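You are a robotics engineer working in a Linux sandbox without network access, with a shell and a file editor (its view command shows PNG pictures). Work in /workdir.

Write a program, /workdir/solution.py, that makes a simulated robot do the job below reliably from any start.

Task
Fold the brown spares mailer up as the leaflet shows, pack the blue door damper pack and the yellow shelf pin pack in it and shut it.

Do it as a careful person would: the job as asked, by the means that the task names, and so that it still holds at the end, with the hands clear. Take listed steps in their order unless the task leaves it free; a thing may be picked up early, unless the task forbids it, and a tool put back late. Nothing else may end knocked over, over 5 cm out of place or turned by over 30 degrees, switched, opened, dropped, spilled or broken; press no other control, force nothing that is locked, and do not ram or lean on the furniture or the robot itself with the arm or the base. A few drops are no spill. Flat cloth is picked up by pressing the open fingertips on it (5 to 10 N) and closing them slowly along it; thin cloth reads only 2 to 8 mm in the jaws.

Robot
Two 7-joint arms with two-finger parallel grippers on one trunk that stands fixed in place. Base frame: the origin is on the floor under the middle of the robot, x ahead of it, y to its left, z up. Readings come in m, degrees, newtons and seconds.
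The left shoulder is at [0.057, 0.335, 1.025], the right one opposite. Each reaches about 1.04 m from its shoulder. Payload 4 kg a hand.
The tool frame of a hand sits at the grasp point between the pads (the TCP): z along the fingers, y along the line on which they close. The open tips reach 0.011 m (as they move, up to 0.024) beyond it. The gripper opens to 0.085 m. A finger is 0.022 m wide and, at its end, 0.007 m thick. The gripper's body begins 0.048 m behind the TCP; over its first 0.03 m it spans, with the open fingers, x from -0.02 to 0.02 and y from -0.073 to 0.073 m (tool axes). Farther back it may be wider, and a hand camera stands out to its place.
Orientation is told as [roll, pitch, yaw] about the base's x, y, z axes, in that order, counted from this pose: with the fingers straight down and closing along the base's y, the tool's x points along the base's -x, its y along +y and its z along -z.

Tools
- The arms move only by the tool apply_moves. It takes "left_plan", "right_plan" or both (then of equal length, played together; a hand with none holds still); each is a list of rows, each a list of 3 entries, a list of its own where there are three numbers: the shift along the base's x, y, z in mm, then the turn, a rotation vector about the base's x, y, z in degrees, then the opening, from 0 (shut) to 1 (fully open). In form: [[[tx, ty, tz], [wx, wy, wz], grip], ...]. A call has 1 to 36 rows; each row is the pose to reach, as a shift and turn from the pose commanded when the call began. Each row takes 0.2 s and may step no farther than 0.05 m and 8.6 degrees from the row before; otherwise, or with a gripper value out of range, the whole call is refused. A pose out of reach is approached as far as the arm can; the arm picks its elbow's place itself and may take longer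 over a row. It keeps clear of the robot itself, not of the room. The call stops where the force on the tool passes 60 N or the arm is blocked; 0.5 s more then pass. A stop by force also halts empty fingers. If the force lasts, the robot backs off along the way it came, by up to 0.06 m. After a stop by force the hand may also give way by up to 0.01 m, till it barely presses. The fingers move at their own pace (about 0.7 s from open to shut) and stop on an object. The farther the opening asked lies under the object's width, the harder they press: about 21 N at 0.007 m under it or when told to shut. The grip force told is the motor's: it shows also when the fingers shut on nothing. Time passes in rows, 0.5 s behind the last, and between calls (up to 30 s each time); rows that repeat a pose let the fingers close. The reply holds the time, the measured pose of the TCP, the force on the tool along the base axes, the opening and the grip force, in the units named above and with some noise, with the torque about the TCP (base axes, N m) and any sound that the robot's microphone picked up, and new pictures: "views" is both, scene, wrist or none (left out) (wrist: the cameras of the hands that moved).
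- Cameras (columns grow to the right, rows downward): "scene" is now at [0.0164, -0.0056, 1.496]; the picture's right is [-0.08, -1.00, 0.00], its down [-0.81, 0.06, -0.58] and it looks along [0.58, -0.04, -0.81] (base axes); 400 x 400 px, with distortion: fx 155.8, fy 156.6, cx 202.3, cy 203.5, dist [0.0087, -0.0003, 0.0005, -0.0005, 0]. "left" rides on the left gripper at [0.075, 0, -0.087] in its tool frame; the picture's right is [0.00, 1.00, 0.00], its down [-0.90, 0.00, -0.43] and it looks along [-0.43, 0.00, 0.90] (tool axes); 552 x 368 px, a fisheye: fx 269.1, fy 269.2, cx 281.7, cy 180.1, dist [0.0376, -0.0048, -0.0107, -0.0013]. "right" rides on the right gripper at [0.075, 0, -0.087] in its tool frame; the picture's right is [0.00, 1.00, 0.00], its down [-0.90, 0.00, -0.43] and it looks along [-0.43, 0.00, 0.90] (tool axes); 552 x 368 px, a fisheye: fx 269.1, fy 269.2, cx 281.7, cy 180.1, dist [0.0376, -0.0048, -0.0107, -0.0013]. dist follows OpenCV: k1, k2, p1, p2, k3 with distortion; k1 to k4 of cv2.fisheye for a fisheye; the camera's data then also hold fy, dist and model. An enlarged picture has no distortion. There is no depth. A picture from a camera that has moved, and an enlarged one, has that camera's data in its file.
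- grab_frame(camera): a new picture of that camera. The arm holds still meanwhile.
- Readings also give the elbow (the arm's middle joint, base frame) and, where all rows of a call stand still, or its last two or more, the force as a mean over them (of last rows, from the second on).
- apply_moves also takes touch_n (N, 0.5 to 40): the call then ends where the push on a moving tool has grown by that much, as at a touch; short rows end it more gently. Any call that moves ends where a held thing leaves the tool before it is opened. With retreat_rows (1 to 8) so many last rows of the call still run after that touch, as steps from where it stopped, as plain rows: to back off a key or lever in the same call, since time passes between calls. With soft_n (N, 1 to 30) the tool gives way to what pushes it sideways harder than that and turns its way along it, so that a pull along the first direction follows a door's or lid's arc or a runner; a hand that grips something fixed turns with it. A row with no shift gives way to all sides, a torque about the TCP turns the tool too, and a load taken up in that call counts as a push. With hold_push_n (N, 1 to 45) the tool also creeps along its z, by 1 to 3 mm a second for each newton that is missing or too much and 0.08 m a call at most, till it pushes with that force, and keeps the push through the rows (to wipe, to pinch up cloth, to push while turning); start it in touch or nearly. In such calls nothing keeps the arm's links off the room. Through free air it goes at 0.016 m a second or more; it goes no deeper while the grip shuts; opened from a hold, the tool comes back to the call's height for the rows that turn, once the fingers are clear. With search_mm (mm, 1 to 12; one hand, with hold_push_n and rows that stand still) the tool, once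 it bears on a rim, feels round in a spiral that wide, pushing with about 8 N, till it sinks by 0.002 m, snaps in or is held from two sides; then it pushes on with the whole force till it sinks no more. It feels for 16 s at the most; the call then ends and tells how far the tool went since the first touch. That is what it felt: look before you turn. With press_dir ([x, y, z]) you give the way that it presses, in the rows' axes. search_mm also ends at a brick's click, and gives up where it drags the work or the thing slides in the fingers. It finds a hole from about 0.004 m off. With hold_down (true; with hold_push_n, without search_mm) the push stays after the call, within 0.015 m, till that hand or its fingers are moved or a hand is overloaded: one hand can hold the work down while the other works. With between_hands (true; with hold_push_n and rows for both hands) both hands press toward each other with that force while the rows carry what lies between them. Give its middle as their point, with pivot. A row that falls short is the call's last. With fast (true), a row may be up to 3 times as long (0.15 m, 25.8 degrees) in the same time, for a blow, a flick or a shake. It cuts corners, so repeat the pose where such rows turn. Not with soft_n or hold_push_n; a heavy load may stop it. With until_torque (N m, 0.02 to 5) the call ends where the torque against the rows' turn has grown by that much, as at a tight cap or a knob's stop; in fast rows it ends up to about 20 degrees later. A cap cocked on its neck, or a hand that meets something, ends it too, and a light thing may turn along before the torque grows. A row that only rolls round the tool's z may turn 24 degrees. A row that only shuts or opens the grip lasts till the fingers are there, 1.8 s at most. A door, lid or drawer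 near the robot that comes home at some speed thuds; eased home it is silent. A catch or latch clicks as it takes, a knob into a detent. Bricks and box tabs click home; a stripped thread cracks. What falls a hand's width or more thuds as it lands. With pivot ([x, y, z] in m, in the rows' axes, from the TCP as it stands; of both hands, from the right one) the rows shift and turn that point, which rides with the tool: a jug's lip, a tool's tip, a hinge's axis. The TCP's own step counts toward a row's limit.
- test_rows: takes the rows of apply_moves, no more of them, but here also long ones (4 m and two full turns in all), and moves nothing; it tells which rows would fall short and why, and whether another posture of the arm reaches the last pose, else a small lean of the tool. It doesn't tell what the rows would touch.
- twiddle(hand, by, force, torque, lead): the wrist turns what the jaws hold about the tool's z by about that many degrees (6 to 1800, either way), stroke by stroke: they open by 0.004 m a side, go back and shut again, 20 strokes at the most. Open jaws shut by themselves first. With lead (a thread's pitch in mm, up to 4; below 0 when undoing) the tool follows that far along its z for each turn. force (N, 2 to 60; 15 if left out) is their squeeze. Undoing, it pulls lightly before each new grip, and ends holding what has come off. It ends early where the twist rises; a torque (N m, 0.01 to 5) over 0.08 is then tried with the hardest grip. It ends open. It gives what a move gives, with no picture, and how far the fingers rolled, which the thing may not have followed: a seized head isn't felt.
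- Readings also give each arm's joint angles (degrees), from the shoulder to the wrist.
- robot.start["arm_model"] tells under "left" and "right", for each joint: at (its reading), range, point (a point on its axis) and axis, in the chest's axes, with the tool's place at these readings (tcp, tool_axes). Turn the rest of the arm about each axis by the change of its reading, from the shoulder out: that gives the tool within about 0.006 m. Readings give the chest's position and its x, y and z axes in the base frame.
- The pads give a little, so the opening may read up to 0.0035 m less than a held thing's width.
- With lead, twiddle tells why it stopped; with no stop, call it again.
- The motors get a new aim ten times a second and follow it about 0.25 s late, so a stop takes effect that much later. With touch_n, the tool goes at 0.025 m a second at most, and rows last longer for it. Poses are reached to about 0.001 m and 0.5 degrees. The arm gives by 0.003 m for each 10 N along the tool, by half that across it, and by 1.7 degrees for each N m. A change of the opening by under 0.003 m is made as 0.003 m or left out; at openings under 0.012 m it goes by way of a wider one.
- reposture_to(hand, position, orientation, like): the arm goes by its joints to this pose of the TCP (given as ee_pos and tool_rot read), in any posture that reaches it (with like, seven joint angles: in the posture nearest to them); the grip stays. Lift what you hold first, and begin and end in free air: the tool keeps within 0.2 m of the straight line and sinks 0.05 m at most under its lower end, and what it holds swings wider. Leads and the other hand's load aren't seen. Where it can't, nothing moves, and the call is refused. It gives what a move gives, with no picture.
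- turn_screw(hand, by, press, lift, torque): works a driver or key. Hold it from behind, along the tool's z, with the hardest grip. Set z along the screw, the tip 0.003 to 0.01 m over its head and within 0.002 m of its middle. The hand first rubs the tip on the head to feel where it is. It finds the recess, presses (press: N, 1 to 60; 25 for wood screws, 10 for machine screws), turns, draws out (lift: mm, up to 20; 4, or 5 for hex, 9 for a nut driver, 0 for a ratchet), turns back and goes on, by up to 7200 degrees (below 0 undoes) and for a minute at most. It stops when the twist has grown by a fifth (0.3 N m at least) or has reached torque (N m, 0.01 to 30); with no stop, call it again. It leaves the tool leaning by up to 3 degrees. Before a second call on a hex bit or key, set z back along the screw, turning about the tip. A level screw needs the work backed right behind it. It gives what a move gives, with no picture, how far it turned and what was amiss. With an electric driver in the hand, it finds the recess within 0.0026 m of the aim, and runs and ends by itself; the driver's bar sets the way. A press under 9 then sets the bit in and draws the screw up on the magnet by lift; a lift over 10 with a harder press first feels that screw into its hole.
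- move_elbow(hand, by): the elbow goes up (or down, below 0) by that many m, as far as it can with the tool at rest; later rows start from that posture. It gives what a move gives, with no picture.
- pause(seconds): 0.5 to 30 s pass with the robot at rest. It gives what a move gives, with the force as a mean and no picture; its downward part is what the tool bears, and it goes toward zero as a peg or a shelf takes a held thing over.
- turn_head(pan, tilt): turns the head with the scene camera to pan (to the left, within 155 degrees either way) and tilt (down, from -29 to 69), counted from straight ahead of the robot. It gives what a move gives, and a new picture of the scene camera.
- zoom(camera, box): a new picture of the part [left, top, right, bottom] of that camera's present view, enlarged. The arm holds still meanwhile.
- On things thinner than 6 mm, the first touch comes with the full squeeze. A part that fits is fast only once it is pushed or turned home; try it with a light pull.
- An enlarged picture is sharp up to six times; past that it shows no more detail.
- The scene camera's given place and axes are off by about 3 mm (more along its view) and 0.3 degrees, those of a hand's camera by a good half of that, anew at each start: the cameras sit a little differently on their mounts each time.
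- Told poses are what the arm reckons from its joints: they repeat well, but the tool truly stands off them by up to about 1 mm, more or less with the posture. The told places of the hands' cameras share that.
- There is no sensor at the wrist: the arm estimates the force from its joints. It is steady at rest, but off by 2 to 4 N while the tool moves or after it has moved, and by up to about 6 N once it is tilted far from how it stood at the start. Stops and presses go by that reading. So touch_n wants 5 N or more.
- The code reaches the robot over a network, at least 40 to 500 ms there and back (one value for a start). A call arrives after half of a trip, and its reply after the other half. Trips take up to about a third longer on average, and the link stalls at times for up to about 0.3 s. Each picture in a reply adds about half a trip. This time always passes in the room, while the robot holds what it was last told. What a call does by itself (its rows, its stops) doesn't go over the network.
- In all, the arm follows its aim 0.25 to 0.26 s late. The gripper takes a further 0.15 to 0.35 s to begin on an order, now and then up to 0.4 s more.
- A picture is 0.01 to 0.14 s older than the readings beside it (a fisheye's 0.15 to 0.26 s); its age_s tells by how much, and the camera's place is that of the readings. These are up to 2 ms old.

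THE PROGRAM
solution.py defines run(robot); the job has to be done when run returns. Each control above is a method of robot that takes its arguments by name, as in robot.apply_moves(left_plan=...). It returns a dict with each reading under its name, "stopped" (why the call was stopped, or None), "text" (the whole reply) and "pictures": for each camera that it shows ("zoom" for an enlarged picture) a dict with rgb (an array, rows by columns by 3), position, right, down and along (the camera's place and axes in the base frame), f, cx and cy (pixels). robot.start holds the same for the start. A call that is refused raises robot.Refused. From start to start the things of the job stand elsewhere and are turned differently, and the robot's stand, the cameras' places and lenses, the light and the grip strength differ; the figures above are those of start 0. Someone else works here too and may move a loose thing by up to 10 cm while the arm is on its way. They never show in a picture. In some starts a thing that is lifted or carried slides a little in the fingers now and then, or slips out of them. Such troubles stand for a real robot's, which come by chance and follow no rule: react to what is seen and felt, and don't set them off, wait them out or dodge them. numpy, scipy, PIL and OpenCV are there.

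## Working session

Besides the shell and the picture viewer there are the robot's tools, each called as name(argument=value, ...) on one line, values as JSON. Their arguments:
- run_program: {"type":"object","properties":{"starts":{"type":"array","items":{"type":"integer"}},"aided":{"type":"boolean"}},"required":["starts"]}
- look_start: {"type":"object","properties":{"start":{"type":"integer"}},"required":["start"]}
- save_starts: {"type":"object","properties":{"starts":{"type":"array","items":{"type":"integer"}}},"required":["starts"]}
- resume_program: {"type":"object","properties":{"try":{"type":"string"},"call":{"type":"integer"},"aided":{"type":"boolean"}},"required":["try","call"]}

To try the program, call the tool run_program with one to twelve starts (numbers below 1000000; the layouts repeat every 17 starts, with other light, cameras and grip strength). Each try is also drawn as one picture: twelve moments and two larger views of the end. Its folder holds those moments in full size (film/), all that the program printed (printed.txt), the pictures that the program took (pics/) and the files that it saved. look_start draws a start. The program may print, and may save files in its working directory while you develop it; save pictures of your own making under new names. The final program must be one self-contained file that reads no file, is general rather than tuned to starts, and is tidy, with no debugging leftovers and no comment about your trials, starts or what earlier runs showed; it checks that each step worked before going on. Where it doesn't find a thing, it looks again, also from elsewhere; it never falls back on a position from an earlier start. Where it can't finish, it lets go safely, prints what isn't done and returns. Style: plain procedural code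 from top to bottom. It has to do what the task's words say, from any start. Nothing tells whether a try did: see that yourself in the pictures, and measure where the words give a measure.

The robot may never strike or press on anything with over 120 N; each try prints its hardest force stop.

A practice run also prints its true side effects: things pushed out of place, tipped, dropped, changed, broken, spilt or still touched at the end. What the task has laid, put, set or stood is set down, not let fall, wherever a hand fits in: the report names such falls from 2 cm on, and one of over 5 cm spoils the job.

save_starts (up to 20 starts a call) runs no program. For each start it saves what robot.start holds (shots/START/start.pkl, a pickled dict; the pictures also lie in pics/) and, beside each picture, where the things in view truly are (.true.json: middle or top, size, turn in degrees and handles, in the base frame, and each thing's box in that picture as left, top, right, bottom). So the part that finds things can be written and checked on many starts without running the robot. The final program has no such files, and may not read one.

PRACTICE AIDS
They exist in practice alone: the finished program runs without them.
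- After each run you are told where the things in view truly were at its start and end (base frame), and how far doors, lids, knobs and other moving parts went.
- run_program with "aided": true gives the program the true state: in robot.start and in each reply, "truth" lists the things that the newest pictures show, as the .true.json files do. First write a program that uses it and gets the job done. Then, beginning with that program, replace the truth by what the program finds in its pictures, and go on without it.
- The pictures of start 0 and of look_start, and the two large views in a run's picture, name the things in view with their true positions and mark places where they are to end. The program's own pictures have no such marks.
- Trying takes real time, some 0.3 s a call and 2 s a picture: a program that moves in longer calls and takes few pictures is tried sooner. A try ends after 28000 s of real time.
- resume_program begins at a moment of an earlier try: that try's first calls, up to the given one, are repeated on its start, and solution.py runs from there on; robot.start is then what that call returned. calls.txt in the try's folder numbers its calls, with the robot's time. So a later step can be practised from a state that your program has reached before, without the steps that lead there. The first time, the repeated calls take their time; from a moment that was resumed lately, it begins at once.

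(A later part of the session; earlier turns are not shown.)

run_program(starts=[112,113,114,115])

```text
start 112: the program ran to its end; ended at 770 s after 278 calls; force stops 0; side effects: none; picture: runs/050_start112/film.png
truly, at the start (base frame, m): brown spares mailer middle [0.556, -0.113, 0.731], turned -2.0 degrees; blue door damper pack middle [0.831, -0.011, 0.738], turned -137.0 degrees; brown spares mailer inside top [0.556, -0.109, 0.733], turned -2.0 degrees; yellow shelf pin pack middle [0.851, 0.165, 0.738], turned -56.0 degrees; mailer leaflet middle [0.55, 0.333, 0.987], turned 0.0 degrees; brown spares mailer tuck flap middle [0.566, 0.138, 0.731], turned to -0.0 degrees (shut 90.0, open 0.0); brown spares mailer left lid wing middle [0.459, 0.062, 0.731], turned to 0.0 degrees (shut 90.0, open 0.0); brown spares mailer lid middle [0.563, 0.058, 0.731], turned to -0.0 degrees (shut 90.0, open 0.0); brown spares mailer right lid wing middle [0.666, 0.054, 0.731], turned to 0.0 degrees (shut 90.0, open 0.0); brown spares mailer back wall middle [0.559, -0.027, 0.731], turned to -0.0 degrees (shut 90.0, open 0.0); brown spares mailer left back ear middle [0.444, -0.024, 0.731], turned to 0.0 degrees (shut 90.0, open 0.0); brown spares mailer left front ear middle [0.438, -0.193, 0.731], turned to -0.0 degrees (shut 90.0, open 0.0); brown spares mailer front wall middle [0.552, -0.198, 0.731], turned to -0.0 degrees (shut 90.0, open 0.0); brown spares mailer right back ear middle [0.674, -0.033, 0.731], turned to 0.0 degrees (shut 90.0, open 0.0); brown spares mailer left outer wall middle [0.433, -0.108, 0.731], turned to -0.0 degrees (shut 90.0, open 0.0); brown spares mailer left wall top middle [0.4, -0.107, 0.731], turned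 to 0.0 degrees (shut 90.0, open 0.0)
truly, at the end (base frame, m): brown spares mailer middle [0.482, 0.016, 0.731], turned 0.0 degrees; blue door damper pack middle [0.437, 0.024, 0.741], turned -94.0 degrees; brown spares mailer inside top [0.481, 0.02, 0.733], turned 0.0 degrees; yellow shelf pin pack middle [0.502, 0.026, 0.741], turned 90.0 degrees; mailer leaflet middle [0.55, 0.333, 0.987], turned 0.0 degrees; brown spares mailer back wall middle [0.481, 0.072, 0.761], turned to 91.1 degrees (shut 90.0, open 0.0); brown spares mailer left wall top middle [0.391, 0.016, 0.79], turned to 93.2 degrees (shut 90.0, open 0.0); brown spares mailer lid middle [0.482, 0.017, 0.788], turned to 91.3 degrees (shut 90.0, open 0.0); brown spares mailer left back ear middle [0.391, 0.047, 0.759], turned to 89.5 degrees (shut 90.0, open 0.0); brown spares mailer left lid wing middle [0.399, 0.017, 0.767], turned to 89.8 degrees (shut 90.0, open 0.0); brown spares mailer left inner wall middle [0.395, 0.016, 0.761], turned to 86.1 degrees (shut 90.0, open 0.0); brown spares mailer left outer wall middle [0.388, 0.016, 0.761], turned to 89.5 degrees (shut 90.0, open 0.0); brown spares mailer right wall top middle [0.572, 0.016, 0.79], turned to 93.3 degrees (shut 90.0, open 0.0); brown spares mailer front wall middle [0.482, -0.041, 0.761], turned to 89.3 degrees (shut 90.0, open 0.0); brown spares mailer tuck flap middle [0.482, -0.038, 0.76], turned to 88.2 degrees (shut 90.0, open 0.0); brown spares mailer right lid wing middle [0.564, 0.017, 0.767], turned to 89.0 degrees (shut 90.0, open 0.0)
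truly, parts that move: brown spares mailer tuck flap turns from 90 (shut) to 0 (open) degrees: -0 at the start, -0.1 to 108.1 on the way, 88.2 at the end; brown spares mailer left lid wing turns from 90 (shut) to 0 (open) degrees: 0 at the start, 0 to 172 on the way, 89.8 at the end; brown spares mailer lid turns from 90 (shut) to 0 (open) degrees: -0 at the start, -16.6 to 91.4 on the way, 91.3 at the end; brown spares mailer right lid wing turns from 90 (shut) to 0 (open) degrees: 0 at the start, 0 to 168.8 on the way, 89 at the end; brown spares mailer back wall turns from 90 (shut) to 0 (open) degrees: -0 at the start, -0 to 162.7 on the way, 91.1 at the end; brown spares mailer left back ear turns from 90 (shut) to 0 (open) degrees: 0 at the start, -78.8 to 166.2 on the way, 89.5 at the end; brown spares mailer left front ear turns from 90 (shut) to 0 (open) degrees: -0 at the start, -78.8 to 165.1 on the way, 89.5 at the end; brown spares mailer front wall turns from 90 (shut) to 0 (open) degrees: -0 at the start, -0 to 165.4 on the way, 89.3 at the end
The mailer is folded, packed and shut.

start 113: the program ran to its end; ended at 877 s after 291 calls; force stops 0; side effects: none; picture: runs/050_start113/film.png
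truly, at the start (base frame, m): brown spares mailer middle [0.506, -0.071, 0.731], turned -27.0 degrees; blue door damper pack middle [0.767, -0.045, 0.738], turned 105.0 degrees; brown spares mailer inside top [0.507, -0.067, 0.733], turned -27.0 degrees; yellow shelf pin pack middle [0.73, 0.211, 0.738], turned 147.0 degrees; mailer leaflet middle [0.55, 0.334, 0.987], turned 0.0 degrees; brown spares mailer front wall middle [0.467, -0.147, 0.731], turned to 0.0 degrees (shut 90.0, open 0.0); brown spares mailer right front ear middle [0.57, -0.198, 0.731], turned to -0.0 degrees (shut 90.0, open 0.0); brown spares mailer right outer wall middle [0.615, -0.126, 0.731], turned to -0.0 degrees (shut 90.0, open 0.0); brown spares mailer right wall top middle [0.645, -0.141, 0.731], turned to 0.0 degrees (shut 90.0, open 0.0); brown spares mailer right inner wall middle [0.674, -0.155, 0.731], turned to 0.0 degrees (shut 90.0, open 0.0); brown spares mailer left front ear middle [0.365, -0.095, 0.731], turned to -0.0 degrees (shut 90.0, open 0.0); brown spares mailer left lid wing middle [0.49, 0.129, 0.731], turned to 0.0 degrees (shut 90.0, open 0.0); brown spares mailer right back ear middle [0.646, -0.047, 0.731], turned to 0.0 degrees (shut 90.0, open 0.0); brown spares mailer back wall middle [0.544, 0.006, 0.731], turned to -0.0 degrees (shut 90.0, open 0.0); brown spares mailer left outer wall middle [0.396, -0.016, 0.731], turned to -0.0 degrees (shut 90.0, open 0.0); brown spares mailer tuck flap middle [0.618, 0.154, 0.731], turned to -0.0 degrees (shut 90.0, open 0.0)
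truly, at the end (base frame, m): brown spares mailer middle [0.437, 0.028, 0.731], turned 1.0 degrees; blue door damper pack middle [0.391, 0.036, 0.741], turned 91.0 degrees; brown spares mailer inside top [0.437, 0.032, 0.733], turned 1.0 degrees; yellow shelf pin pack middle [0.455, 0.037, 0.741], turned -89.0 degrees; mailer leaflet middle [0.55, 0.334, 0.987], turned 0.0 degrees; brown spares mailer back wall middle [0.436, 0.084, 0.761], turned to 91.1 degrees (shut 90.0, open 0.0); brown spares mailer lid middle [0.437, 0.028, 0.788], turned to 91.3 degrees (shut 90.0, open 0.0); brown spares mailer left wall top middle [0.347, 0.026, 0.79], turned to 93.9 degrees (shut 90.0, open 0.0); brown spares mailer right wall top middle [0.527, 0.029, 0.79], turned to 94.0 degrees (shut 90.0, open 0.0); brown spares mailer left back ear middle [0.346, 0.057, 0.759], turned to 89.5 degrees (shut 90.0, open 0.0); brown spares mailer right back ear middle [0.527, 0.06, 0.759], turned to 89.5 degrees (shut 90.0, open 0.0); brown spares mailer left lid wing middle [0.356, 0.027, 0.767], turned to 91.1 degrees (shut 90.0, open 0.0); brown spares mailer right lid wing middle [0.52, 0.03, 0.767], turned to 89.0 degrees (shut 90.0, open 0.0); brown spares mailer left inner wall middle [0.351, 0.026, 0.761], turned to 85.4 degrees (shut 90.0, open 0.0); brown spares mailer left outer wall middle [0.344, 0.026, 0.761], turned to 89.5 degrees (shut 90.0, open 0.0); brown spares mailer right inner wall middle [0.524, 0.029, 0.761], turned to 85.3 degrees (shut 90.0, open 0.0)
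truly, parts that move: brown spares mailer front wall turns from 90 (shut) to 0 (open) degrees: 0 at the start, 0 to 166.3 on the way, 89.3 at the end; brown spares mailer right front ear turns from 90 (shut) to 0 (open) degrees: -0 at the start, -78.8 to 171.7 on the way, 89.5 at the end; brown spares mailer right outer wall turns from 90 (shut) to 0 (open) degrees: -0 at the start, -0 to 90.5 on the way, 89.6 at the end; brown spares mailer right wall top turns from 90 (shut) to 0 (open) degrees: 0 at the start, -0.5 to 99.2 on the way, 94 at the end; brown spares mailer right inner wall turns from 90 (shut) to 0 (open) degrees: 0 at the start, 0 to 108.4 on the way, 85.3 at the end; brown spares mailer left front ear turns from 90 (shut) to 0 (open) degrees: -0 at the start, -78.8 to 160.6 on the way, 89.5 at the end; brown spares mailer left lid wing turns from 90 (shut) to 0 (open) degrees: 0 at the start, 0 to 172 on the way, 91.1 at the end; brown spares mailer right back ear turns from 90 (shut) to 0 (open) degrees: 0 at the start, -78.8 to 160.6 on the way, 89.5 at the end
The mailer is folded, packed and shut.

start 114: the program ran to its end; ended at 764 s after 282 calls; force stops 0; side effects: none; picture: runs/050_start114/film.png
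truly, at the start (base frame, m): brown spares mailer middle [0.568, 0.017, 0.731], turned -14.0 degrees; blue door damper pack middle [0.812, -0.092, 0.738], turned 27.0 degrees; brown spares mailer inside top [0.569, 0.021, 0.733], turned -14.0 degrees; yellow shelf pin pack middle [0.82, 0.095, 0.738], turned -14.0 degrees; mailer leaflet middle [0.539, 0.387, 0.987], turned 0.0 degrees; brown spares mailer left lid wing middle [0.508, 0.208, 0.731], turned to 0.0 degrees (shut 90.0, open 0.0); brown spares mailer left back ear middle [0.477, 0.127, 0.731], turned to 0.0 degrees (shut 90.0, open 0.0); brown spares mailer lid middle [0.609, 0.183, 0.731], turned to -0.0 degrees (shut 90.0, open 0.0); brown spares mailer back wall middle [0.589, 0.101, 0.731], turned to -0.0 degrees (shut 90.0, open 0.0); brown spares mailer left outer wall middle [0.449, 0.046, 0.731], turned to -0.0 degrees (shut 90.0, open 0.0); brown spares mailer tuck flap middle [0.628, 0.261, 0.731], turned to -0.0 degrees (shut 90.0, open 0.0); brown spares mailer left wall top middle [0.417, 0.054, 0.731], turned to 0.0 degrees (shut 90.0, open 0.0); brown spares mailer left inner wall middle [0.385, 0.062, 0.731], turned to 0.0 degrees (shut 90.0, open 0.0); brown spares mailer right lid wing middle [0.71, 0.159, 0.731], turned to 0.0 degrees (shut 90.0, open 0.0); brown spares mailer right back ear middle [0.7, 0.072, 0.731], turned to 0.0 degrees (shut 90.0, open 0.0); brown spares mailer front wall middle [0.548, -0.066, 0.731], turned to 0.0 degrees (shut 90.0, open 0.0)
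truly, at the end (base frame, m): brown spares mailer middle [0.477, 0.07, 0.731], turned 1.0 degrees; blue door damper pack middle [0.433, 0.078, 0.741], turned 87.0 degrees; brown spares mailer inside top [0.477, 0.074, 0.733], turned 1.0 degrees; yellow shelf pin pack middle [0.497, 0.08, 0.741], turned 91.0 degrees; mailer leaflet middle [0.539, 0.387, 0.987], turned 0.0 degrees; brown spares mailer back wall middle [0.477, 0.126, 0.761], turned to 91.2 degrees (shut 90.0, open 0.0); brown spares mailer lid middle [0.477, 0.071, 0.788], turned to 91.1 degrees (shut 90.0, open 0.0); brown spares mailer left wall top middle [0.387, 0.069, 0.79], turned to 93.3 degrees (shut 90.0, open 0.0); brown spares mailer left back ear middle [0.387, 0.1, 0.759], turned to 89.5 degrees (shut 90.0, open 0.0); brown spares mailer left lid wing middle [0.395, 0.07, 0.767], turned to 89.6 degrees (shut 90.0, open 0.0); brown spares mailer right wall top middle [0.568, 0.072, 0.79], turned to 93.7 degrees (shut 90.0, open 0.0); brown spares mailer left inner wall middle [0.391, 0.069, 0.761], turned to 86.0 degrees (shut 90.0, open 0.0); brown spares mailer left outer wall middle [0.384, 0.069, 0.761], turned to 89.5 degrees (shut 90.0, open 0.0); brown spares mailer right back ear middle [0.567, 0.103, 0.759], turned to 89.5 degrees (shut 90.0, open 0.0); brown spares mailer front wall middle [0.478, 0.013, 0.761], turned to 89.1 degrees (shut 90.0, open 0.0); brown spares mailer tuck flap middle [0.478, 0.016, 0.76], turned to 88.4 degrees (shut 90.0, open 0.0)
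truly, parts that move: brown spares mailer left lid wing turns from 90 (shut) to 0 (open) degrees: 0 at the start, 0 to 172 on the way, 89.6 at the end; brown spares mailer left back ear turns from 90 (shut) to 0 (open) degrees: 0 at the start, -77.1 to 168.7 on the way, 89.5 at the end; brown spares mailer lid turns from 90 (shut) to 0 (open) degrees: -0 at the start, -15.5 to 91.2 on the way, 91.1 at the end; brown spares mailer back wall turns from 90 (shut) to 0 (open) degrees: -0 at the start, -0.1 to 162.1 on the way, 91.2 at the end; brown spares mailer left outer wall turns from 90 (shut) to 0 (open) degrees: -0 at the start, -0 to 90.5 on the way, 89.5 at the end; brown spares mailer tuck flap turns from 90 (shut) to 0 (open) degrees: -0 at the start, -0.7 to 107.7 on the way, 88.4 at the end; brown spares mailer left wall top turns from 90 (shut) to 0 (open) degrees: 0 at the start, -0.5 to 99.5 on the way, 93.3 at the end; brown spares mailer left inner wall turns from 90 (shut) to 0 (open) degrees: 0 at the start, 0 to 109.4 on the way, 86 at the end
The mailer is folded, packed and shut.

start 115: the program ran to its end; ended at 828 s after 306 calls; force stops 0; side effects: none; picture: runs/050_start115/film.png
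truly, at the start (base frame, m): brown spares mailer middle [0.578, 0.009, 0.731], turned 10.0 degrees; blue door damper pack middle [0.873, -0.167, 0.738], turned 60.0 degrees; brown spares mailer inside top [0.578, 0.013, 0.733], turned 10.0 degrees; yellow shelf pin pack middle [0.896, 0.028, 0.738], turned 142.0 degrees; mailer leaflet middle [0.6, 0.284, 0.987], turned 0.0 degrees; brown spares mailer lid middle [0.549, 0.177, 0.731], turned to -0.0 degrees (shut 90.0, open 0.0); brown spares mailer tuck flap middle [0.535, 0.256, 0.731], turned to -0.0 degrees (shut 90.0, open 0.0); brown spares mailer left lid wing middle [0.447, 0.16, 0.731], turned to 0.0 degrees (shut 90.0, open 0.0); brown spares mailer back wall middle [0.564, 0.094, 0.731], turned to -0.0 degrees (shut 90.0, open 0.0); brown spares mailer left back ear middle [0.451, 0.072, 0.731], turned to 0.0 degrees (shut 90.0, open 0.0); brown spares mailer right lid wing middle [0.651, 0.195, 0.731], turned to 0.0 degrees (shut 90.0, open 0.0); brown spares mailer left front ear middle [0.48, -0.094, 0.731], turned to -0.0 degrees (shut 90.0, open 0.0); brown spares mailer left inner wall middle [0.393, -0.024, 0.731], turned to 0.0 degrees (shut 90.0, open 0.0); brown spares mailer left wall top middle [0.425, -0.018, 0.731], turned to 0.0 degrees (shut 90.0, open 0.0); brown spares mailer right back ear middle [0.677, 0.112, 0.731], turned to 0.0 degrees (shut 90.0, open 0.0); brown spares mailer left outer wall middle [0.457, -0.012, 0.731], turned to -0.0 degrees (shut 90.0, open 0.0)
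truly, at the end (base frame, m): brown spares mailer middle [0.481, -0.029, 0.731], turned 0.0 degrees; blue door damper pack middle [0.437, -0.021, 0.741], turned 86.0 degrees; brown spares mailer inside top [0.481, -0.025, 0.733], turned 0.0 degrees; yellow shelf pin pack middle [0.501, -0.02, 0.741], turned -90.0 degrees; brown spares mailer left wall top middle [0.391, -0.029, 0.79], turned to 93.9 degrees (shut 90.0, open 0.0); brown spares mailer left back ear middle [0.391, 0.002, 0.759], turned to 89.5 degrees (shut 90.0, open 0.0); brown spares mailer back wall middle [0.481, 0.027, 0.761], turned to 91.2 degrees (shut 90.0, open 0.0); brown spares mailer lid middle [0.481, -0.028, 0.788], turned to 91.2 degrees (shut 90.0, open 0.0); brown spares mailer left lid wing middle [0.399, -0.028, 0.767], turned to 89.9 degrees (shut 90.0, open 0.0); brown spares mailer left inner wall middle [0.395, -0.029, 0.761], turned to 85.4 degrees (shut 90.0, open 0.0); brown spares mailer left outer wall middle [0.388, -0.029, 0.761], turned to 89.5 degrees (shut 90.0, open 0.0); brown spares mailer right wall top middle [0.571, -0.028, 0.79], turned to 93.0 degrees (shut 90.0, open 0.0); mailer leaflet middle [0.6, 0.284, 0.987], turned 0.0 degrees; brown spares mailer front wall middle [0.481, -0.085, 0.761], turned to 89.2 degrees (shut 90.0, open 0.0); brown spares mailer tuck flap middle [0.481, -0.082, 0.76], turned to 88.4 degrees (shut 90.0, open 0.0); brown spares mailer left front ear middle [0.391, -0.061, 0.76], turned to 89.5 degrees (shut 90.0, open 0.0)
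truly, parts that move: brown spares mailer lid turns from 90 (shut) to 0 (open) degrees: -0 at the start, -16.5 to 91.2 on the way, 91.2 at the end; brown spares mailer tuck flap turns from 90 (shut) to 0 (open) degrees: -0 at the start, -0.5 to 109.3 on the way, 88.4 at the end; brown spares mailer left lid wing turns from 90 (shut) to 0 (open) degrees: 0 at the start, 0 to 172 on the way, 89.9 at the end; brown spares mailer back wall turns from 90 (shut) to 0 (open) degrees: -0 at the start, -0.1 to 162.6 on the way, 91.2 at the end; brown spares mailer left back ear turns from 90 (shut) to 0 (open) degrees: 0 at the start, -78.8 to 169.7 on the way, 89.5 at the end; brown spares mailer right lid wing turns from 90 (shut) to 0 (open) degrees: 0 at the start, 0 to 169.3 on the way, 89 at the end; brown spares mailer left front ear turns from 90 (shut) to 0 (open) degrees: -0 at the start, -78.8 to 163.1 on the way, 89.5 at the end; brown spares mailer left inner wall turns from 90 (shut) to 0 (open) degrees: 0 at the start, 0 to 108.8 on the way, 85.4 at the end
The mailer is folded, packed and shut.
```

View /workdir/runs/050_start113/film.png

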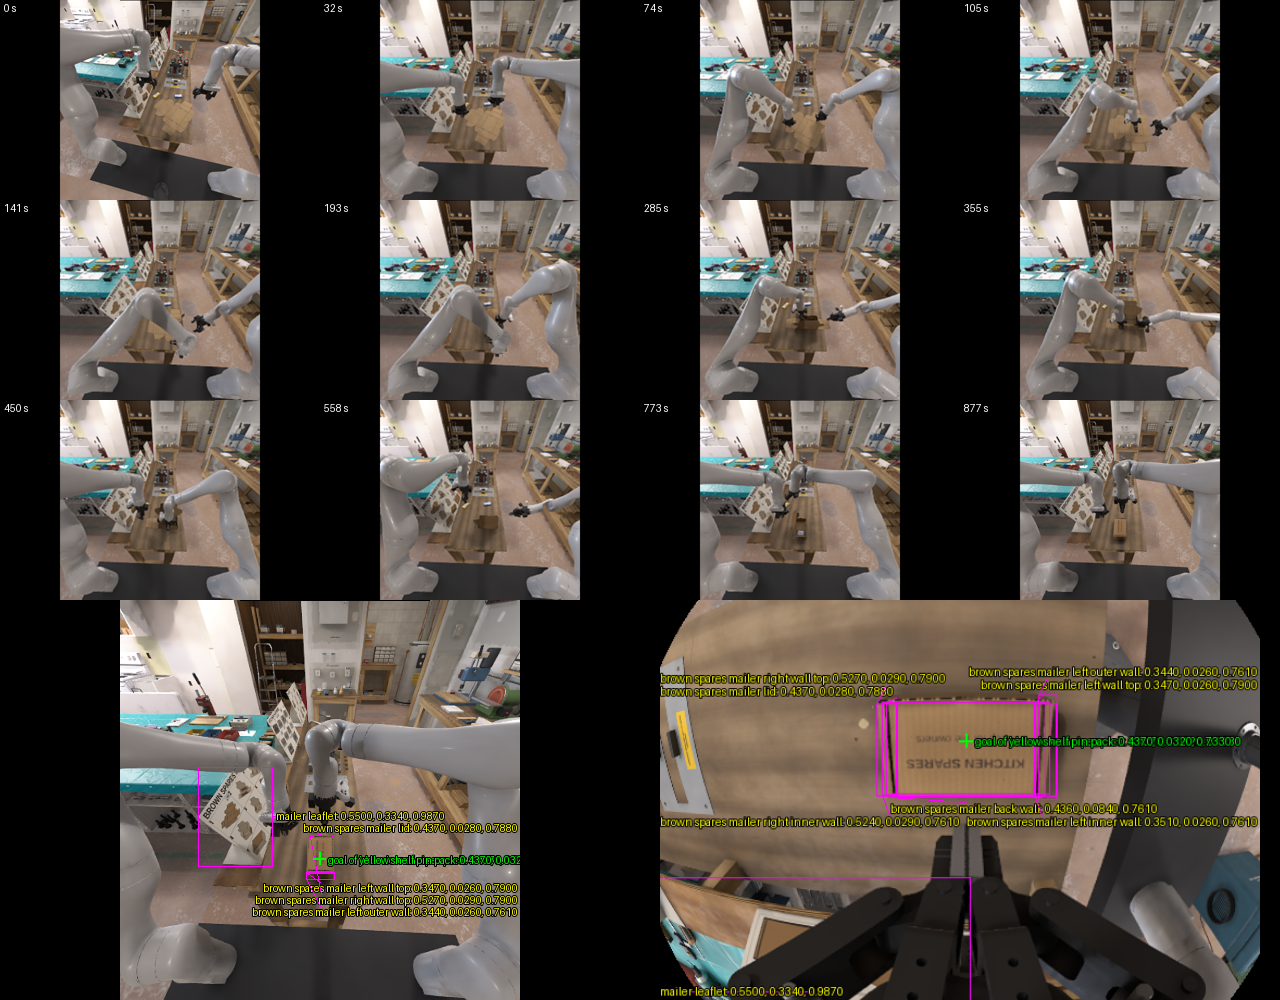

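```bash
cd /workdir; cat runs/050_start11*/printed.txt; ls runs/050_start113
```

```text
The mailer is folded, packed and shut.
The mailer is folded, packed and shut.
The mailer is folded, packed and shut.
The mailer is folded, packed and shut.
calls.txt
film
film.png
pics
printed.txt
solution.py
```

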